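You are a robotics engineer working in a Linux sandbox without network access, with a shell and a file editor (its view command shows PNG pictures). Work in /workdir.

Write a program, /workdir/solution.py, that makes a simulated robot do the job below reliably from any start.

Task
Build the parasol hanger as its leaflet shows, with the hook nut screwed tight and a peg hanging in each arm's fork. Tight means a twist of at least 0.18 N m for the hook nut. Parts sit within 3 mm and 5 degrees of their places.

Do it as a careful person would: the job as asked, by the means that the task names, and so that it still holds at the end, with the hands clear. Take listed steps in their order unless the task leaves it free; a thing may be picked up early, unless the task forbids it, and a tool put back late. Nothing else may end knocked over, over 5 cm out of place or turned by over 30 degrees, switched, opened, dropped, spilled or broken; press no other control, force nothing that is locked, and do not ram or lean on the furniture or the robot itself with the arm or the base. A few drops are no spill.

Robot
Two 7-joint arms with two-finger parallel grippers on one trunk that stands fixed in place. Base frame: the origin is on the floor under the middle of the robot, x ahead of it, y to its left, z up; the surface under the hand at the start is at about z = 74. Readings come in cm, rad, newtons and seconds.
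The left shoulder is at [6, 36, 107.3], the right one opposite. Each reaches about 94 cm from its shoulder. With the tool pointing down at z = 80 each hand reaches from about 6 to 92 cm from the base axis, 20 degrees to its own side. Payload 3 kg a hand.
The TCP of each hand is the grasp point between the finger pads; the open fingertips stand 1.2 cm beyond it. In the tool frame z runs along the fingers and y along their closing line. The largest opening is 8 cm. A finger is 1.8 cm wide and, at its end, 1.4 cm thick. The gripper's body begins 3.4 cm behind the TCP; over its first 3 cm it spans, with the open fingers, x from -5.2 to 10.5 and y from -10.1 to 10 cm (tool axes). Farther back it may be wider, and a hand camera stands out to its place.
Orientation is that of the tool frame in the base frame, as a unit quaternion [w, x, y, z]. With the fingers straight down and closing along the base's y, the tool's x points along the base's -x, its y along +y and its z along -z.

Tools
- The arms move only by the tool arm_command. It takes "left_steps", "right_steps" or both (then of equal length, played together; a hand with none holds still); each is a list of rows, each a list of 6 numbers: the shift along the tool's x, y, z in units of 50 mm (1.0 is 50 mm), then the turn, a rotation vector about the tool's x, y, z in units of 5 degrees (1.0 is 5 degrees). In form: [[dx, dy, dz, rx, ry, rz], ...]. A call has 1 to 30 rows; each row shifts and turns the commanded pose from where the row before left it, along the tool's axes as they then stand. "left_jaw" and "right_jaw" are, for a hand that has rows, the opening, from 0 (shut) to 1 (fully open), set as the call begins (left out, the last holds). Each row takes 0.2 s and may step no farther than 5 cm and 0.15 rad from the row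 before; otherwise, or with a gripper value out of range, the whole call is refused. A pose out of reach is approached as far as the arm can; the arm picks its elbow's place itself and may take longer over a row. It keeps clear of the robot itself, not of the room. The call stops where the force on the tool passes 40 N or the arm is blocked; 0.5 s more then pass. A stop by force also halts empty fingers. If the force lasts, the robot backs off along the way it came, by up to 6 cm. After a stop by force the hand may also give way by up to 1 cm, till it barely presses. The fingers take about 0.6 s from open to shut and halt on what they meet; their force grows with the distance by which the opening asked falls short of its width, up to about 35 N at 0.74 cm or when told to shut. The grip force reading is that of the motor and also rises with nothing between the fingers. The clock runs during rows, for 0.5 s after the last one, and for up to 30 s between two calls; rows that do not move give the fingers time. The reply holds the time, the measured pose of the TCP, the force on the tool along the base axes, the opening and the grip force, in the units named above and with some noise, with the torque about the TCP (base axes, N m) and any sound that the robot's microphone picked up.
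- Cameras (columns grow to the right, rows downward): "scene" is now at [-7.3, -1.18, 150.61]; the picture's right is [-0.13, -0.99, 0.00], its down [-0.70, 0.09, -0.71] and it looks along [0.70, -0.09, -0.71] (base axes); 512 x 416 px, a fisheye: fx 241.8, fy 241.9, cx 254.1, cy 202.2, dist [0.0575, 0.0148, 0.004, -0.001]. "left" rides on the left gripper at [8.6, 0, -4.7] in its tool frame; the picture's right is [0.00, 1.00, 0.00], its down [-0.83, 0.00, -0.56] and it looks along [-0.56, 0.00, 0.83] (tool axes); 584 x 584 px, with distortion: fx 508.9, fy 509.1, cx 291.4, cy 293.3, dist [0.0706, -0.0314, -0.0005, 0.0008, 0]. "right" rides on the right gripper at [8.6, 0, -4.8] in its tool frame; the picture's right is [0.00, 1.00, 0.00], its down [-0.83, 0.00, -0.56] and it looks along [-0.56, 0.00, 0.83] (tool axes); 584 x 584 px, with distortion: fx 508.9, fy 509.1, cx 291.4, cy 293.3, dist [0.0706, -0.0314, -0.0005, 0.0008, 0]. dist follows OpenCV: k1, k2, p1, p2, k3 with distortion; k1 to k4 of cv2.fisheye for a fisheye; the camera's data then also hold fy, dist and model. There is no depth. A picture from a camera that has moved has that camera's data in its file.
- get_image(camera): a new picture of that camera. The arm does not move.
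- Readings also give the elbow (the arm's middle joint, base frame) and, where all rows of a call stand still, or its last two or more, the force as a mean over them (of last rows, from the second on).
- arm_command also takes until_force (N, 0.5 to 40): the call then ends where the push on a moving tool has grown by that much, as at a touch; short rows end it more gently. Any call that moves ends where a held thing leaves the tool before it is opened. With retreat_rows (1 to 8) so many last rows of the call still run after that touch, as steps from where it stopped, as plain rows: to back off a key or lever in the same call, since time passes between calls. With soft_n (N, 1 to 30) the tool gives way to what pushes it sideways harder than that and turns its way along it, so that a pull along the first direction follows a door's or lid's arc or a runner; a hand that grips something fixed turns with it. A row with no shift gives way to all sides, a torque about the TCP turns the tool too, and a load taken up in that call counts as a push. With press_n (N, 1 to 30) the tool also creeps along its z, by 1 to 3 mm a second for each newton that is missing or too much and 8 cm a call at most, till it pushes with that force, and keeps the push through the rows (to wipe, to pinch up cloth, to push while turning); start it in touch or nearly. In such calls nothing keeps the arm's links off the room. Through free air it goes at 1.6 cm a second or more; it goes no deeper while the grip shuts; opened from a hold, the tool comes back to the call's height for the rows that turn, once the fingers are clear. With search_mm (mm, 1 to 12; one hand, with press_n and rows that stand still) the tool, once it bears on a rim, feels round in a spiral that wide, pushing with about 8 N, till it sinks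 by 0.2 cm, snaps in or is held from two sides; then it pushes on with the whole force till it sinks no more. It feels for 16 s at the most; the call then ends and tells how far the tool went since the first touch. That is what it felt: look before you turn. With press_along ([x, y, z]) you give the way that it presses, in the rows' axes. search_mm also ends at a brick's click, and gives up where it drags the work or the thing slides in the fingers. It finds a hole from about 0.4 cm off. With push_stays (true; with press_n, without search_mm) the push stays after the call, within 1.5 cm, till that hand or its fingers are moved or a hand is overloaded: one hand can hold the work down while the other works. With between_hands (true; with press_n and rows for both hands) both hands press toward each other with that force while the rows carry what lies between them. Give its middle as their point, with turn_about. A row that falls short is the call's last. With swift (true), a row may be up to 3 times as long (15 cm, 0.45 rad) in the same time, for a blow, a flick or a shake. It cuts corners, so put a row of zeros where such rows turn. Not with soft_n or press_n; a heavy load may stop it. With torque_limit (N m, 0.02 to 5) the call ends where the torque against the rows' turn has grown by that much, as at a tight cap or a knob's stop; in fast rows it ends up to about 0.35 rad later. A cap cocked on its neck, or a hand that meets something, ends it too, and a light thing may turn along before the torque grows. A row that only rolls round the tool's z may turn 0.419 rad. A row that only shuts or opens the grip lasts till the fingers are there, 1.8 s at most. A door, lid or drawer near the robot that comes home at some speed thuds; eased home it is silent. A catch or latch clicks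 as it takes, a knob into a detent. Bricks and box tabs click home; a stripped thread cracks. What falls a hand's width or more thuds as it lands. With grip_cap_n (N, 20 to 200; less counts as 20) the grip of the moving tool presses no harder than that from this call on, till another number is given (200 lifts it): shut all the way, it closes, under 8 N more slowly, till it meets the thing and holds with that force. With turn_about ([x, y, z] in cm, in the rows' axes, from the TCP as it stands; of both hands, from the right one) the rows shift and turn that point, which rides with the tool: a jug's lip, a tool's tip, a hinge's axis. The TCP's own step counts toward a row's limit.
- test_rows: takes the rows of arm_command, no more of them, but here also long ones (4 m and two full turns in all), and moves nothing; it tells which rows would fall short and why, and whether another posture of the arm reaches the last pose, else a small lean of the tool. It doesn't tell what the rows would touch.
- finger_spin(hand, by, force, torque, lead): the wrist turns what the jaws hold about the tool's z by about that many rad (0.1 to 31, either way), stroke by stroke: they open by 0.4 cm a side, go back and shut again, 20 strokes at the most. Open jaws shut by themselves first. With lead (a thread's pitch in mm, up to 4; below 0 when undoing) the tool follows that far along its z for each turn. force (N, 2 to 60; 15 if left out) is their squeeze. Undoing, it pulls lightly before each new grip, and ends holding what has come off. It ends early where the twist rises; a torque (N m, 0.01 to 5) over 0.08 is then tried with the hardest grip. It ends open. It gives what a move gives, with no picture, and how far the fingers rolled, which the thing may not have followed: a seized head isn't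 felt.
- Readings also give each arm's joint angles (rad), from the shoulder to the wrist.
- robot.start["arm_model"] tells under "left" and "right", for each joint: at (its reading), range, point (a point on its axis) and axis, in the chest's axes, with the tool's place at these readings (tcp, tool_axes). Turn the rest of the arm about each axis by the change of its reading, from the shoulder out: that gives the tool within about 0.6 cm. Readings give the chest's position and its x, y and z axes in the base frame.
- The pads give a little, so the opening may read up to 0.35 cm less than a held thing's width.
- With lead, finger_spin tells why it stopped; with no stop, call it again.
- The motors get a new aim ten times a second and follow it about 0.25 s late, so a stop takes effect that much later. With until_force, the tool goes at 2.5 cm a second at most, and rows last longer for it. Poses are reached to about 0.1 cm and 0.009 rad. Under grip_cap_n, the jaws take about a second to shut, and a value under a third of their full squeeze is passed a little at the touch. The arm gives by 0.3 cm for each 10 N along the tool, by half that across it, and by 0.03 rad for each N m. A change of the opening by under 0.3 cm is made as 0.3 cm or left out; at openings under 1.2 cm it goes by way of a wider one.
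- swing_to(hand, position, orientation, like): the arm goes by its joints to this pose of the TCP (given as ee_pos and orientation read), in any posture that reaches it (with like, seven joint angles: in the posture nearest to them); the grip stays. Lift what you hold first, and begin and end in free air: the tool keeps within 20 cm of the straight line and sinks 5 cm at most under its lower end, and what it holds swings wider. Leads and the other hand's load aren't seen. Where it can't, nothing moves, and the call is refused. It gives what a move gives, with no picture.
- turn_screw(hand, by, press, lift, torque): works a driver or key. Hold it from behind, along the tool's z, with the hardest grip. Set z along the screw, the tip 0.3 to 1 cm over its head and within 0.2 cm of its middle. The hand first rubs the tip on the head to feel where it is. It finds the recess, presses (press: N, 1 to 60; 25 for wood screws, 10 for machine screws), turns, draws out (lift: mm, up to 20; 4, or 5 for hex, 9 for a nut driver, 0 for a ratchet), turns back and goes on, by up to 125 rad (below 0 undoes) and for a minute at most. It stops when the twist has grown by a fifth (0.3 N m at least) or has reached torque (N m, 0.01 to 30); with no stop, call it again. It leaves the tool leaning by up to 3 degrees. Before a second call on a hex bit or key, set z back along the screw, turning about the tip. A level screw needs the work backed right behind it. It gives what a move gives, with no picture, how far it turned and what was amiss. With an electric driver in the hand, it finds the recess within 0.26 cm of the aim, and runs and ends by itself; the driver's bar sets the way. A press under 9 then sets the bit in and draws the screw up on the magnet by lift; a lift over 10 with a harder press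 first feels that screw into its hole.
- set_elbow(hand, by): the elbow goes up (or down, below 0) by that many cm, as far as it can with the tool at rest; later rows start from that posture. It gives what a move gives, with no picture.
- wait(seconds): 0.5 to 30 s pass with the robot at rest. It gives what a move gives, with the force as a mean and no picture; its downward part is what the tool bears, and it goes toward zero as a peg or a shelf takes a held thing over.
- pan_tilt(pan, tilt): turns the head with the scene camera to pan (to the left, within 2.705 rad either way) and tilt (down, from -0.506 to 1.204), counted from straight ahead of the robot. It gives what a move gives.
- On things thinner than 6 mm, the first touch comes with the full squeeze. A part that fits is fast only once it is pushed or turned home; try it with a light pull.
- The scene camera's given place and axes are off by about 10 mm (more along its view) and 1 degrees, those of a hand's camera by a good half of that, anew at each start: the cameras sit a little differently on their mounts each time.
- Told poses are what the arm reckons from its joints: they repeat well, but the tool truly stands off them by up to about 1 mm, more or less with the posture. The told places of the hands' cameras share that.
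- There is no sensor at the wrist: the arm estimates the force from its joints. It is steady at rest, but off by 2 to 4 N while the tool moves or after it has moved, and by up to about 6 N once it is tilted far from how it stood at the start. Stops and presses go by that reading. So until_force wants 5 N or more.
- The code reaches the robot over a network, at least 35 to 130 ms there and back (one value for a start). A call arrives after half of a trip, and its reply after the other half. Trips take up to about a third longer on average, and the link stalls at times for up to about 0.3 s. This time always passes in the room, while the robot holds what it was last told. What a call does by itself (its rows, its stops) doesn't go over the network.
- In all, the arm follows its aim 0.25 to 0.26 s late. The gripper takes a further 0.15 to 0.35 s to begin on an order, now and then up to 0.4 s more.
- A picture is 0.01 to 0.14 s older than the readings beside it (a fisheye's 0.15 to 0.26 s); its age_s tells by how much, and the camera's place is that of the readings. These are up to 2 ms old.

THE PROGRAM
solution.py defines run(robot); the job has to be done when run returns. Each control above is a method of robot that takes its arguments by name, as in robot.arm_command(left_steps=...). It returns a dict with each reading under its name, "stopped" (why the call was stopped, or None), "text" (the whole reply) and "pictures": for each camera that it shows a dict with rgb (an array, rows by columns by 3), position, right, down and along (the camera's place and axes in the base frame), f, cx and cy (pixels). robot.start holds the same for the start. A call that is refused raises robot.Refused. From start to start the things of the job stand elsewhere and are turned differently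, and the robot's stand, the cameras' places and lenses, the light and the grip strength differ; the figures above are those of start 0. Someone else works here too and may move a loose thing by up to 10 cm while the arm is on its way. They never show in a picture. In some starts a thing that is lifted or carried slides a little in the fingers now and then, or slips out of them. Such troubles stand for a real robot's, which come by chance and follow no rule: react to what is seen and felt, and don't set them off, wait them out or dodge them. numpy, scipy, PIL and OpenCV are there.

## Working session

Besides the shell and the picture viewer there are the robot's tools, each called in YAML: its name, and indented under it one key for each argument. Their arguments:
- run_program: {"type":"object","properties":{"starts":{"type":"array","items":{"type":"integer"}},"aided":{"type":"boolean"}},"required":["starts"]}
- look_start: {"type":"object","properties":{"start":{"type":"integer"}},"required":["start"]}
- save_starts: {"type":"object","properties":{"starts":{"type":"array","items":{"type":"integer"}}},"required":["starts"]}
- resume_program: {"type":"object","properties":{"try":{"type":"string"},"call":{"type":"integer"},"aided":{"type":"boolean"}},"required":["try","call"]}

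Start 0 reads:
t: 0.0
left_ee_pos: [50.27, 15.38, 102.64]
left_orientation: [0.0, 0.0, 1.0, 0.0]
left_force: [0.0, 0.0, 0.0]
left_ft_torque: [0.0, 0.0, 0.0]
left_gripper_width: 7.99
left_gripper_force: 0.1
left_joint angles: [0.34, -0.124, 0.093, 2.335, 0.014, 0.93, 0.424]
left_elbow: [9.72, 33.88, 139.71]
right_ee_pos: [40.98, -32.19, 108.69]
right_orientation: [0.0, 0.0, 1.0, -0.001]
right_force: [0.0, 0.0, 0.0]
right_ft_torque: [0.0, 0.0, 0.0]
right_gripper_width: 7.99
right_gripper_force: 0.0
right_joint angles: [0.019, -0.634, 0.08, 2.625, 0.052, 1.148, 0.063]
right_elbow: [-6.11, -35.62, 137.61]
chest position: [-0.01, -0.0, 107.31]
chest axes: [[1.0, -0.0002, 0.0], [0.0002, 1.0, 0.0], [0.0, 0.0, 1.0]]
head pan, tilt: [-0.129, 0.787]
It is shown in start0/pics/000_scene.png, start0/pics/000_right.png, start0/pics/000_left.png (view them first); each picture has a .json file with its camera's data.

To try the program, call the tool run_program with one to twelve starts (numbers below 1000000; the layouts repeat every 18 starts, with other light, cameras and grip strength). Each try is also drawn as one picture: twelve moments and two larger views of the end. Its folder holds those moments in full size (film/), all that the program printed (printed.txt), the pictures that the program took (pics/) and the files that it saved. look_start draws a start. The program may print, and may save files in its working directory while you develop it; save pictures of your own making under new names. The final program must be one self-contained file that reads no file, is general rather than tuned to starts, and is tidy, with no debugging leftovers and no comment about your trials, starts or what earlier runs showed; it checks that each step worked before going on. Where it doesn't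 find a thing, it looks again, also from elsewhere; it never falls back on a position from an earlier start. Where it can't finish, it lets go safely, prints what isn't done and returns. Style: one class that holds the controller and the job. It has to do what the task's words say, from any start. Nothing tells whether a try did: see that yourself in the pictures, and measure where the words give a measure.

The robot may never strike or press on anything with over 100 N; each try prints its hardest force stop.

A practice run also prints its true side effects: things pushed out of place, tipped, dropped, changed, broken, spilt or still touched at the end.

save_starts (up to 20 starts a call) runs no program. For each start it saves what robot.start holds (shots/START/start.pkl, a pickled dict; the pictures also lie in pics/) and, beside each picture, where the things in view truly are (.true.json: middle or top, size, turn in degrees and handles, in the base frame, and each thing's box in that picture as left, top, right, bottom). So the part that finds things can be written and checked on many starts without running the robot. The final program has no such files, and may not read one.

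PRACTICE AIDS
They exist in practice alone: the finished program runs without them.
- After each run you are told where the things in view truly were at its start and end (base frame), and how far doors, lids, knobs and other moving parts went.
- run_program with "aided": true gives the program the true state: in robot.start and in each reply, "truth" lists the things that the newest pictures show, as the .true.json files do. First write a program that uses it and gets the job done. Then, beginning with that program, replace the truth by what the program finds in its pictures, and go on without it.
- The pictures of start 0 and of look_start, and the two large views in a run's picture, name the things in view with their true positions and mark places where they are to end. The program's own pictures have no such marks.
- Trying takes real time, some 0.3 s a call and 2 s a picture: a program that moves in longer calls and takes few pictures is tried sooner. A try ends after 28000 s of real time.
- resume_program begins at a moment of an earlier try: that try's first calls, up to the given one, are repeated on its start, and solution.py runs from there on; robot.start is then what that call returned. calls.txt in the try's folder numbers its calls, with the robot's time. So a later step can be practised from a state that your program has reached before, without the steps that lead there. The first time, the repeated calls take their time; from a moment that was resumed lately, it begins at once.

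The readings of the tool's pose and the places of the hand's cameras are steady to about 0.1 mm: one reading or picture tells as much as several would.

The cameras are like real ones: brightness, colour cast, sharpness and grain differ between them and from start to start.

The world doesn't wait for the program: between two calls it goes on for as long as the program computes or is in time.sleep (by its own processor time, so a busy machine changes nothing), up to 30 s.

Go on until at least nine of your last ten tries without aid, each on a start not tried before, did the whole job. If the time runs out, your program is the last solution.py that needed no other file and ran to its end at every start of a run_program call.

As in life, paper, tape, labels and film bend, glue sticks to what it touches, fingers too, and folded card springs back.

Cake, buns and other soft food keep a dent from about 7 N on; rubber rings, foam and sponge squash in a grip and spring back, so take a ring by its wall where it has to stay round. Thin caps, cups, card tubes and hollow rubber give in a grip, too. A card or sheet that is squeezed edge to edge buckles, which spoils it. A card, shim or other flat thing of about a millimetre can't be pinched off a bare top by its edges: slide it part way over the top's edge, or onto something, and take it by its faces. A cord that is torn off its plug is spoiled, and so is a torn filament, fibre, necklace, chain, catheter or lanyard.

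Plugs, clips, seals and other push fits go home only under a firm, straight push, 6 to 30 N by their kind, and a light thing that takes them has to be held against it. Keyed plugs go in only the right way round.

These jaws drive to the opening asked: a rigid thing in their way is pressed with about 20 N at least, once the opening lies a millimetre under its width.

```bash
cd /workdir; ls -laR . | head -50; nproc; free -g; python3 -V
```

```text
.:
total 16
drwxr-xr-x  4 agent agent 4096 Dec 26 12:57 .
drwxr-xr-x 22 root  root  4096 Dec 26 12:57 ..
drwxr-xr-x  2 agent agent 4096 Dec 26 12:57 pics
drwxr-xr-x  3 agent agent 4096 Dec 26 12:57 start0

./pics:
total 8
drwxr-xr-x 2 agent agent 4096 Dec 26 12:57 .
drwxr-xr-x 4 agent agent 4096 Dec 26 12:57 ..

./start0:
total 12
drwxr-xr-x 3 agent agent 4096 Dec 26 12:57 .
drwxr-xr-x 4 agent agent 4096 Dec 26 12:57 ..
drwxr-xr-x 2 agent agent 4096 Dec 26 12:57 pics

./start0/pics:
total 1204
drwxr-xr-x 2 agent agent   4096 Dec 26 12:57 .
drwxr-xr-x 3 agent agent   4096 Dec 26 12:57 ..
-rw-r--r-- 1 agent agent    272 Jan  1  1970 000_left.json
-rw-r--r-- 1 agent agent 447517 Jan  1  1970 000_left.png
-rw-r--r-- 1 agent agent    273 Jan  1  1970 000_right.json
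-rw-r--r-- 1 agent agent 421063 Jan  1  1970 000_right.png
-rw-r--r-- 1 agent agent    268 Jan  1  1970 000_scene.json
-rw-r--r-- 1 agent agent 337037 Jan  1  1970 000_scene.png
2
               total        used        free      shared  buff/cache   available
Mem:               3           0           3           0           0           3
Swap:              0           0           0
Python 3.13.15
```

View /workdir/start0/pics/000_scene.png

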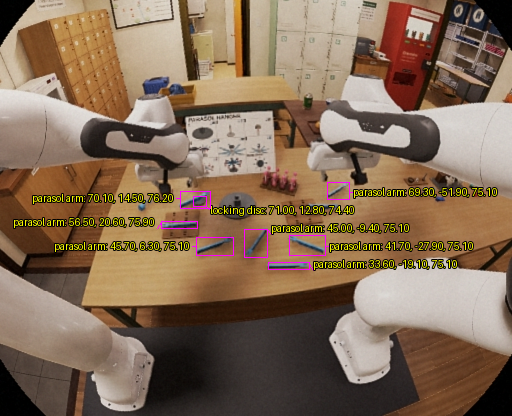

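View /workdir/start0/pics/000_left.png

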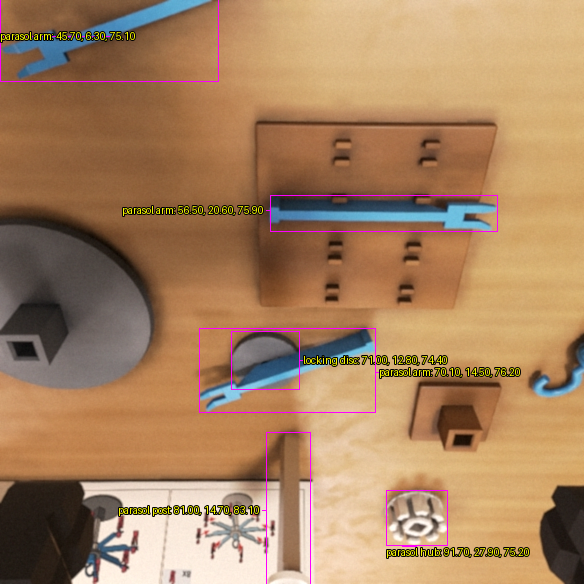

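View /workdir/start0/pics/000_right.png

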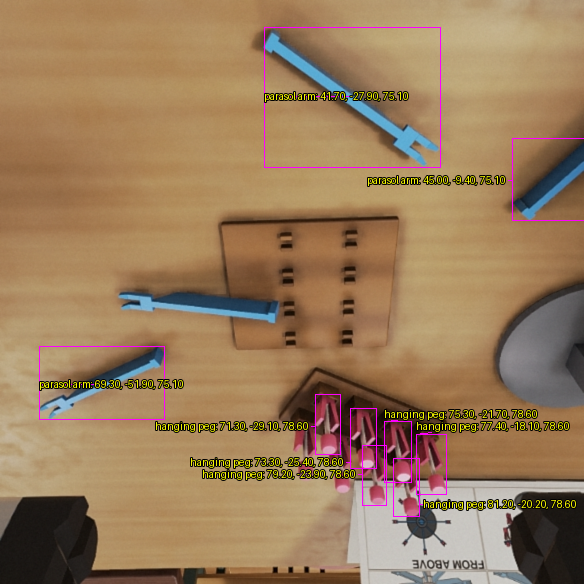

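save_starts:
  starts: [0,1,2,3,4,5,6,7,8,9,10,11,12,13,14,15,16,17]

```text
shots/0: start.pkl, pics/000_scene.true.json, pics/000_right.true.json, pics/000_left.true.json
shots/1: start.pkl, pics/000_scene.true.json, pics/000_right.true.json, pics/000_left.true.json
shots/2: start.pkl, pics/000_scene.true.json, pics/000_right.true.json, pics/000_left.true.json
shots/3: start.pkl, pics/000_scene.true.json, pics/000_right.true.json, pics/000_left.true.json
shots/4: start.pkl, pics/000_scene.true.json, pics/000_right.true.json, pics/000_left.true.json
shots/5: start.pkl, pics/000_scene.true.json, pics/000_right.true.json, pics/000_left.true.json
shots/6: start.pkl, pics/000_scene.true.json, pics/000_right.true.json, pics/000_left.true.json
shots/7: start.pkl, pics/000_scene.true.json, pics/000_right.true.json, pics/000_left.true.json
shots/8: start.pkl, pics/000_scene.true.json, pics/000_right.true.json, pics/000_left.true.json
shots/9: start.pkl, pics/000_scene.true.json, pics/000_right.true.json, pics/000_left.true.json
shots/10: start.pkl, pics/000_scene.true.json, pics/000_right.true.json, pics/000_left.true.json
shots/11: start.pkl, pics/000_scene.true.json, pics/000_right.true.json, pics/000_left.true.json
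shots/12: start.pkl, pics/000_scene.true.json, pics/000_right.true.json, pics/000_left.true.json
shots/13: start.pkl, pics/000_scene.true.json, pics/000_right.true.json, pics/000_left.true.json
shots/14: start.pkl, pics/000_scene.true.json, pics/000_right.true.json, pics/000_left.true.json
shots/15: start.pkl, pics/000_scene.true.json, pics/000_right.true.json, pics/000_left.true.json
shots/16: start.pkl, pics/000_scene.true.json, pics/000_right.true.json, pics/000_left.true.json
shots/17: start.pkl, pics/000_scene.true.json, pics/000_right.true.json, pics/000_left.true.json
```

```bash
cd /workdir; cat start0/pics/*.json; ls -R shots | head -40; python3 -c "import cv2, scipy, numpy, PIL; print(cv2.__version__, scipy.__version__, numpy.__version__, PIL.__version__)"; pip list 2>/dev/null
```

```text
{"position": [41.63, 15.33, 107.41], "right": [0.0011, 1.0, 0.0002], "down": [0.8272, -0.001, 0.5619], "along": [0.5619, -0.0005, -0.8272], "f": 508.9, "cx": 291.4, "cy": 293.3, "fy": 509.1, "dist": [0.0706, -0.0314, -0.0005, 0.0008, 0], "model": "radial", "age_s": 0.054}{"position": [32.38, -32.09, 113.41], "right": [0.0002, 1.0, -0.001], "down": [0.8274, 0.0004, 0.5616], "along": [0.5616, -0.0009, -0.8274], "f": 508.9, "cx": 291.4, "cy": 293.3, "fy": 509.1, "dist": [0.0706, -0.0314, -0.0005, 0.0008, 0], "model": "radial", "age_s": 0.046}{"position": [-7.3, -1.18, 150.61], "right": [-0.1284, -0.9917, 0.0], "down": [-0.703, 0.091, -0.7053], "along": [0.6995, -0.0906, -0.7089], "f": 241.8, "cx": 254.1, "cy": 202.2, "fy": 241.9, "dist": [0.0575, 0.0148, 0.004, -0.001], "model": "fisheye", "age_s": 0.243}shots:
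0
1
10
11
12
13
14
15
16
17
2
3
4
5
6
7
8
9

shots/0:
pics
start.pkl

shots/0/pics:
000_left.json
000_left.png
000_left.true.json
000_right.json
000_right.png
000_right.true.json
000_scene.json
000_scene.png
000_scene.true.json

shots/1:
pics
start.pkl

shots/1/pics:
4.12.0 1.16.1 2.3.5 12.3.0
```

```bash
cd /workdir; for f in shots/0/pics/*.true.json; do echo $f; cat $f; echo; done; python3 -c "
import pickle
d=pickle.load(open('shots/0/start.pkl','rb'))
for k,v in d.items():
    if k=='pictures':
        for c,p in v.items(): print(c,{a:(b.shape if a=='rgb' else b) for a,b in p.items()})
    else: print(k,':',v)
"
```

```text
shots/0/pics/000_left.true.json
{"time_s": 0.0, "things": [{"name": "parasol post", "centre": [81.0, 14.7, 83.1], "size": [3.2, 3.2, 18.2], "yaw": 162.0, "tilt": 0, "foot_top_z": [74.0, 92.2], "box": [266, 432, 310, 588]}, {"name": "parasol hub", "centre": [91.7, 27.9, 75.2], "size": [5.9, 5.9, 2.4], "yaw": 66.0, "tilt": 0, "foot_top_z": [74.0, 76.4], "box": [386, 490, 447, 545]}, {"name": "locking disc", "centre": [71.0, 12.8, 74.4], "size": [5.8, 5.8, 0.9], "yaw": -88.0, "tilt": 0, "foot_top_z": [74.0, 74.9], "box": [231, 331, 299, 389]}, {"name": "parasol arm", "centre": [45.0, -9.4, 75.1], "size": [14.2, 1.6, 2.2], "yaw": 142.0, "tilt": 0, "foot_top_z": [74.0, 76.2]}, {"name": "hanging peg", "centre": [77.4, -18.1, 78.6], "size": [2.1, 1.5, 7.6], "yaw": -119.0, "tilt": 0, "foot_top_z": [74.8, 82.4]}, {"name": "parasol arm", "centre": [56.5, 20.6, 75.9], "size": [14.2, 1.6, 2.2], "yaw": 89.0, "tilt": 0, "foot_top_z": [74.8, 77.0], "box": [270, 195, 497, 231]}, {"name": "hanging peg", "centre": [75.3, -21.7, 78.6], "size": [2.1, 1.5, 7.6], "yaw": -119.0, "tilt": 0, "foot_top_z": [74.8, 82.4]}, {"name": "parasol arm", "centre": [70.1, 14.5, 76.2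], "size": [14.2, 1.6, 2.2], "yaw": -73.0, "tilt": 9, "foot_top_z": [74.0, 78.3], "box": [199, 328, 375, 412]}, {"name": "hanging peg", "centre": [73.3, -25.4, 78.6], "size": [2.1, 1.5, 7.6], "yaw": -119.0, "tilt": 0, "foot_top_z": [74.8, 82.4]}, {"name": "parasol arm", "centre": [45.7, 6.3, 75.1], "size": [14.2, 1.6, 2.2], "yaw": -73.0, "tilt": 0, "foot_top_z": [74.0, 76.2], "box": [0, -6, 218, 81]}, {"name": "hanging peg", "centre": [71.3, -29.1, 78.6], "size": [2.1, 1.5, 7.6], "yaw": -119.0, "tilt": 0, "foot_top_z": [74.8, 82.4]}, {"name": "parasol arm", "centre": [33.6, -19.1, 75.1], "size": [14.2, 1.6, 2.2], "yaw": -98.0, "tilt": 0, "foot_top_z": [74.0, 76.2]}, {"name": "hanging peg", "centre": [81.2, -20.2, 78.6], "size": [2.1, 1.5, 7.6], "yaw": -119.0, "tilt": 0, "foot_top_z": [74.8, 82.4]}, {"name": "parasol arm", "centre": [69.3, -51.9, 75.1], "size": [14.2, 1.6, 2.2], "yaw": -62.0, "tilt": 0, "foot_top_z": [74.0, 76.2]}, {"name": "hanging peg", "centre": [79.2, -23.9, 78.6], "size": [2.1, 1.5, 7.6], "yaw": -119.0, "tilt": 0, "foot_top_z": [74.8, 82.4]}, {"name": "parasol arm", "centre": [41.7, -27.9, 75.1], "size": [14.2, 1.6, 2.2], "yaw": 56.0, "tilt": 0, "foot_top_z": [74.0, 76.2]}]}
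shots/0/pics/000_right.true.json
{"time_s": 0.0, "things": [{"name": "parasol post", "centre": [81.0, 14.7, 83.1], "size": [3.2, 3.2, 18.2], "yaw": 162.0, "tilt": 0, "foot_top_z": [74.0, 92.2]}, {"name": "parasol hub", "centre": [91.7, 27.9, 75.2], "size": [5.9, 5.9, 2.4], "yaw": 66.0, "tilt": 0, "foot_top_z": [74.0, 76.4]}, {"name": "locking disc", "centre": [71.0, 12.8, 74.4], "size": [5.8, 5.8, 0.9], "yaw": -88.0, "tilt": 0, "foot_top_z": [74.0, 74.9]}, {"name": "parasol arm", "centre": [45.0, -9.4, 75.1], "size": [14.2, 1.6, 2.2], "yaw": 142.0, "tilt": 0, "foot_top_z": [74.0, 76.2], "box": [512, 138, 588, 220]}, {"name": "hanging peg", "centre": [77.4, -18.1, 78.6], "size": [2.1, 1.5, 7.6], "yaw": -119.0, "tilt": 0, "foot_top_z": [74.8, 82.4], "box": [416, 434, 446, 494]}, {"name": "parasol arm", "centre": [56.5, 20.6, 75.9], "size": [14.2, 1.6, 2.2], "yaw": 89.0, "tilt": 0, "foot_top_z": [74.8, 77.0]}, {"name": "hanging peg", "centre": [75.3, -21.7, 78.6], "size": [2.1, 1.5, 7.6], "yaw": -119.0, "tilt": 0, "foot_top_z": [74.8, 82.4], "box": [384, 421, 411, 482]}, {"name": "parasol arm", "centre": [70.1, 14.5, 76.2], "size": [14.2, 1.6, 2.2], "yaw": -73.0, "tilt": 9, "foot_top_z": [74.0, 78.3]}, {"name": "hanging peg", "centre": [73.3, -25.4, 78.6], "size": [2.1, 1.5, 7.6], "yaw": -119.0, "tilt": 0, "foot_top_z": [74.8, 82.4], "box": [350, 408, 376, 468]}, {"name": "parasol arm", "centre": [45.7, 6.3, 75.1], "size": [14.2, 1.6, 2.2], "yaw": -73.0, "tilt": 0, "foot_top_z": [74.0, 76.2]}, {"name": "hanging peg", "centre": [71.3, -29.1, 78.6], "size": [2.1, 1.5, 7.6], "yaw": -119.0, "tilt": 0, "foot_top_z": [74.8, 82.4], "box": [315, 394, 340, 454]}, {"name": "parasol arm", "centre": [33.6, -19.1, 75.1], "size": [14.2, 1.6, 2.2], "yaw": -98.0, "tilt": 0, "foot_top_z": [74.0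, 76.2]}, {"name": "hanging peg", "centre": [81.2, -20.2, 78.6], "size": [2.1, 1.5, 7.6], "yaw": -119.0, "tilt": 0, "foot_top_z": [74.8, 82.4], "box": [393, 458, 419, 516]}, {"name": "parasol arm", "centre": [69.3, -51.9, 75.1], "size": [14.2, 1.6, 2.2], "yaw": -62.0, "tilt": 0, "foot_top_z": [74.0, 76.2], "box": [39, 346, 164, 419]}, {"name": "hanging peg", "centre": [79.2, -23.9, 78.6], "size": [2.1, 1.5, 7.6], "yaw": -119.0, "tilt": 0, "foot_top_z": [74.8, 82.4], "box": [362, 445, 386, 505]}, {"name": "parasol arm", "centre": [41.7, -27.9, 75.1], "size": [14.2, 1.6, 2.2], "yaw": 56.0, "tilt": 0, "foot_top_z": [74.0, 76.2], "box": [264, 27, 440, 167]}]}
shots/0/pics/000_scene.true.json
{"time_s": 0.0, "things": [{"name": "parasol post", "centre": [81.0, 14.7, 83.1], "size": [3.2, 3.2, 18.2], "yaw": 162.0, "tilt": 0, "foot_top_z": [74.0, 92.2]}, {"name": "parasol hub", "centre": [91.7, 27.9, 75.2], "size": [5.9, 5.9, 2.4], "yaw": 66.0, "tilt": 0, "foot_top_z": [74.0, 76.4]}, {"name": "locking disc", "centre": [71.0, 12.8, 74.4], "size": [5.8, 5.8, 0.9], "yaw": -88.0, "tilt": 0, "foot_top_z": [74.0, 74.9], "box": [193, 196, 206, 206]}, {"name": "parasol arm", "centre": [45.0, -9.4, 75.1], "size": [14.2, 1.6, 2.2], "yaw": 142.0, "tilt": 0, "foot_top_z": [74.0, 76.2], "box": [244, 229, 267, 257]}, {"name": "hanging peg", "centre": [77.4, -18.1, 78.6], "size": [2.1, 1.5, 7.6], "yaw": -119.0, "tilt": 0, "foot_top_z": [74.8, 82.4]}, {"name": "parasol arm", "centre": [56.5, 20.6, 75.9], "size": [14.2, 1.6, 2.2], "yaw": 89.0, "tilt": 0, "foot_top_z": [74.8, 77.0], "box": [161, 221, 197, 228]}, {"name": "hanging peg", "centre": [75.3, -21.7, 78.6], "size": [2.1, 1.5, 7.6], "yaw": -119.0, "tilt": 0, "foot_top_z": [74.8, 82.4]}, {"name": "parasol arm", "centre": [70.1, 14.5, 76.2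], "size": [14.2, 1.6, 2.2], "yaw": -73.0, "tilt": 9, "foot_top_z": [74.0, 78.3], "box": [180, 191, 210, 208]}, {"name": "hanging peg", "centre": [73.3, -25.4, 78.6], "size": [2.1, 1.5, 7.6], "yaw": -119.0, "tilt": 0, "foot_top_z": [74.8, 82.4]}, {"name": "parasol arm", "centre": [45.7, 6.3, 75.1], "size": [14.2, 1.6, 2.2], "yaw": -73.0, "tilt": 0, "foot_top_z": [74.0, 76.2], "box": [196, 237, 233, 255]}, {"name": "hanging peg", "centre": [71.3, -29.1, 78.6], "size": [2.1, 1.5, 7.6], "yaw": -119.0, "tilt": 0, "foot_top_z": [74.8, 82.4]}, {"name": "parasol arm", "centre": [33.6, -19.1, 75.1], "size": [14.2, 1.6, 2.2], "yaw": -98.0, "tilt": 0, "foot_top_z": [74.0, 76.2], "box": [268, 262, 309, 269]}, {"name": "hanging peg", "centre": [81.2, -20.2, 78.6], "size": [2.1, 1.5, 7.6], "yaw": -119.0, "tilt": 0, "foot_top_z": [74.8, 82.4]}, {"name": "parasol arm", "centre": [69.3, -51.9, 75.1], "size": [14.2, 1.6, 2.2], "yaw": -62.0, "tilt": 0, "foot_top_z": [74.0, 76.2], "box": [327, 182, 349, 199]}, {"name": "hanging peg", "centre": [79.2, -23.9, 78.6], "size": [2.1, 1.5, 7.6], "yaw": -119.0, "tilt": 0, "foot_top_z": [74.8, 82.4]}, {"name": "parasol arm", "centre": [41.7, -27.9, 75.1], "size": [14.2, 1.6, 2.2], "yaw": 56.0, "tilt": 0, "foot_top_z": [74.0, 76.2], "box": [289, 235, 325, 255]}]}
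stopped : None
text : t: 0.0
left_ee_pos: [50.27, 15.38, 102.64]
left_orientation: [0.0, 0.0, 1.0, 0.0]
left_force: [0.0, 0.0, 0.0]
left_ft_torque: [0.0, 0.0, 0.0]
left_gripper_width: 7.99
left_gripper_force: 0.1
left_joint angles: [0.34, -0.124, 0.093, 2.335, 0.014, 0.93, 0.424]
left_elbow: [9.72, 33.88, 139.71]
right_ee_pos: [40.98, -32.19, 108.69]
right_orientation: [0.0, 0.0, 1.0, -0.001]
right_force: [0.0, 0.0, 0.0]
right_ft_torque: [0.0, 0.0, 0.0]
right_gripper_width: 7.99
right_gripper_force: 0.0
right_joint angles: [0.019, -0.634, 0.08, 2.625, 0.052, 1.148, 0.063]
right_elbow: [-6.11, -35.62, 137.61]
chest position: [-0.01, -0.0, 107.31]
chest axes: [[1.0, -0.0002, 0.0], [0.0002, 1.0, 0.0], [0.0, 0.0, 1.0]]
head pan, tilt: [-0.129, 0.787]
t : 0.0
left_ee_pos : [50.27, 15.38, 102.64]
left_orientation : [0.0, 0.0, 1.0, 0.0]
left_force : [0.0, 0.0, 0.0]
left_ft_torque : [0.0, 0.0, 0.0]
left_gripper_width : 7.99
left_gripper_force : 0.1
left_joint angles : [0.34, -0.124, 0.093, 2.335, 0.014, 0.93, 0.424]
left_elbow : [9.72, 33.88, 139.71]
right_ee_pos : [40.98, -32.19, 108.69]
right_orientation : [0.0, 0.0, 1.0, -0.001]
right_force : [0.0, 0.0, 0.0]
right_ft_torque : [0.0, 0.0, 0.0]
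right_gripper_width : 7.99
right_gripper_force : 0.0
right_joint angles : [0.019, -0.634, 0.08, 2.625, 0.052, 1.148, 0.063]
right_elbow : [-6.11, -35.62, 137.61]
chest position : [-0.01, -0.0, 107.31]
chest axes : [[1.0, -0.0002, 0.0], [0.0002, 1.0, 0.0], [0.0, 0.0, 1.0]]
head pan, tilt : [-0.129, 0.787]
scene {'position': array([ -7.3 ,  -1.18, 150.61]), 'right': array([-0.1284, -0.9917,  0.    ]), 'down': array([-0.703 ,  0.091 , -0.7053]), 'along': array([ 0.6995, -0.0906, -0.7089]), 'f': 241.8, 'cx': 254.1, 'cy': 202.2, 'fy': 241.9, 'dist': array([ 0.0575,  0.0148,  0.004 , -0.001 ]), 'model': 'fisheye', 'age_s': 0.243, 'rgb': (416, 512, 3)}
right {'position': array([ 32.38, -32.09, 113.41]), 'right': array([ 2.e-04,  1.e+00, -1.e-03]), 'down': array([8.274e-01, 4.000e-04, 5.616e-01]), 'along': array([ 0.5616, -0.0009, -0.8274]), 'f': 508.9, 'cx': 291.4, 'cy': 293.3, 'fy': 509.1, 'dist': array([ 0.0706, -0.0314, -0.0005,  0.0008,  0.    ]), 'model': 'radial', 'age_s': 0.046, 'rgb': (584, 584, 3)}
left {'position': array([ 41.63,  15.33, 107.41]), 'right': array([1.1e-03, 1.0e+00, 2.0e-04]), 'down': array([ 0.8272, -0.001 ,  0.5619]), 'along': array([ 5.619e-01, -5.000e-04, -8.272e-01]), 'f': 508.9, 'cx': 291.4, 'cy': 293.3, 'fy': 509.1, 'dist': array([ 0.0706, -0.0314, -0.0005,  0.0008,  0.    ]), 'model': 'radial', 'age_s': 0.054, 'rgb': (584, 584, 3)}
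arm_model : {'left': {'at': [0.34121, -0.12409, 0.09285, 2.33455, 0.01414, 0.93096, 0.42429], 'range': [[-2.86234, 2.86234], [-1.72788, 1.72788], [-2.86234, 2.86234], [0.10472, 3.03687], [-2.86234, 2.86234], [-0.57596, 3.12414], [-3.64774, 2.07694]], 'point': [[6.0, 36.0, 0.0], [6.0, 36.0, 0.0], [2.31, 37.31, 31.36], [9.74, 33.86, 32.37], [42.24, 19.03, 16.06], [42.24, 19.03, 16.06], [50.26, 15.41, 5.35]], 'axis': [[0.0, 0.0, -1.0], [0.3346, 0.9424, 0.0], [0.1166, -0.0414, -0.9923], [0.4198, 0.9075, 0.0115], [-0.7308, 0.3305, 0.5973], [0.4122, 0.9111, 0.0001], [0.0001, -0.0002, 1.0]], 'slides': [False, False, False, False, False, False, False], 'tcp': [50.26, 15.41, -4.65], 'tool_axes': [[-1.0, 0.0006, 0.0001], [0.0006, 1.0, 0.0002], [-0.0001, 0.0002, -1.0]]}, 'right': {'at': [0.0185, -0.63303, 0.08116, 2.6255, 0.05149, 1.14878, 0.06283], 'range': [[-2.86234, 2.86234], [-1.72788, 1.72788], [-2.86234, 2.86234], [0.10472, 3.03687], [-2.86234, 2.86234], [-0.57596, 3.12414], [-3.64774, 2.07694]], 'point': [[6.0, -36.0, 0.0], [6.0, -36.0, 0.0], [-12.69, -36.35, 25.48], [-6.07, -35.56, 30.34], [32.22, -32.73, 22.1], [32.22, -32.73, 22.1], [41.0, -32.18, 11.39]], 'axis': [[0.0, 0.0, 1.0], [-0.0186, 0.9998, 0.0], [-0.5915, -0.011, 0.8062], [-0.0838, 0.9953, -0.0479], [0.9102, 0.0569, -0.4103], [-0.0628, 0.998, -0.001], [-0.0007, -0.001, -1.0]], 'slides': [False, False, False, False, False, False, False], 'tcp': [40.99, -32.2, 1.39], 'tool_axes': [[-1.0, -0.0001, 0.0007], [-0.0001, 1.0, -0.001], [-0.0007, -0.001, -1.0]]}}
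```

```bash
cd /workdir; mkdir -p v; python3 -c "
import cv2,numpy as np
for k in range(3):
    ims=[cv2.resize(cv2.imread(f'shots/{i}/pics/000_scene.png')[80:320,60:460],None,fx=2,fy=2,interpolation=cv2.INTER_CUBIC) for i in range(6*k,6*k+6)]
    cv2.imwrite(f'v/sc{k}.png',np.vstack([np.hstack(ims[2*j:2*j+2]) for j in range(3)]))
"
```

```text
(no output)
```

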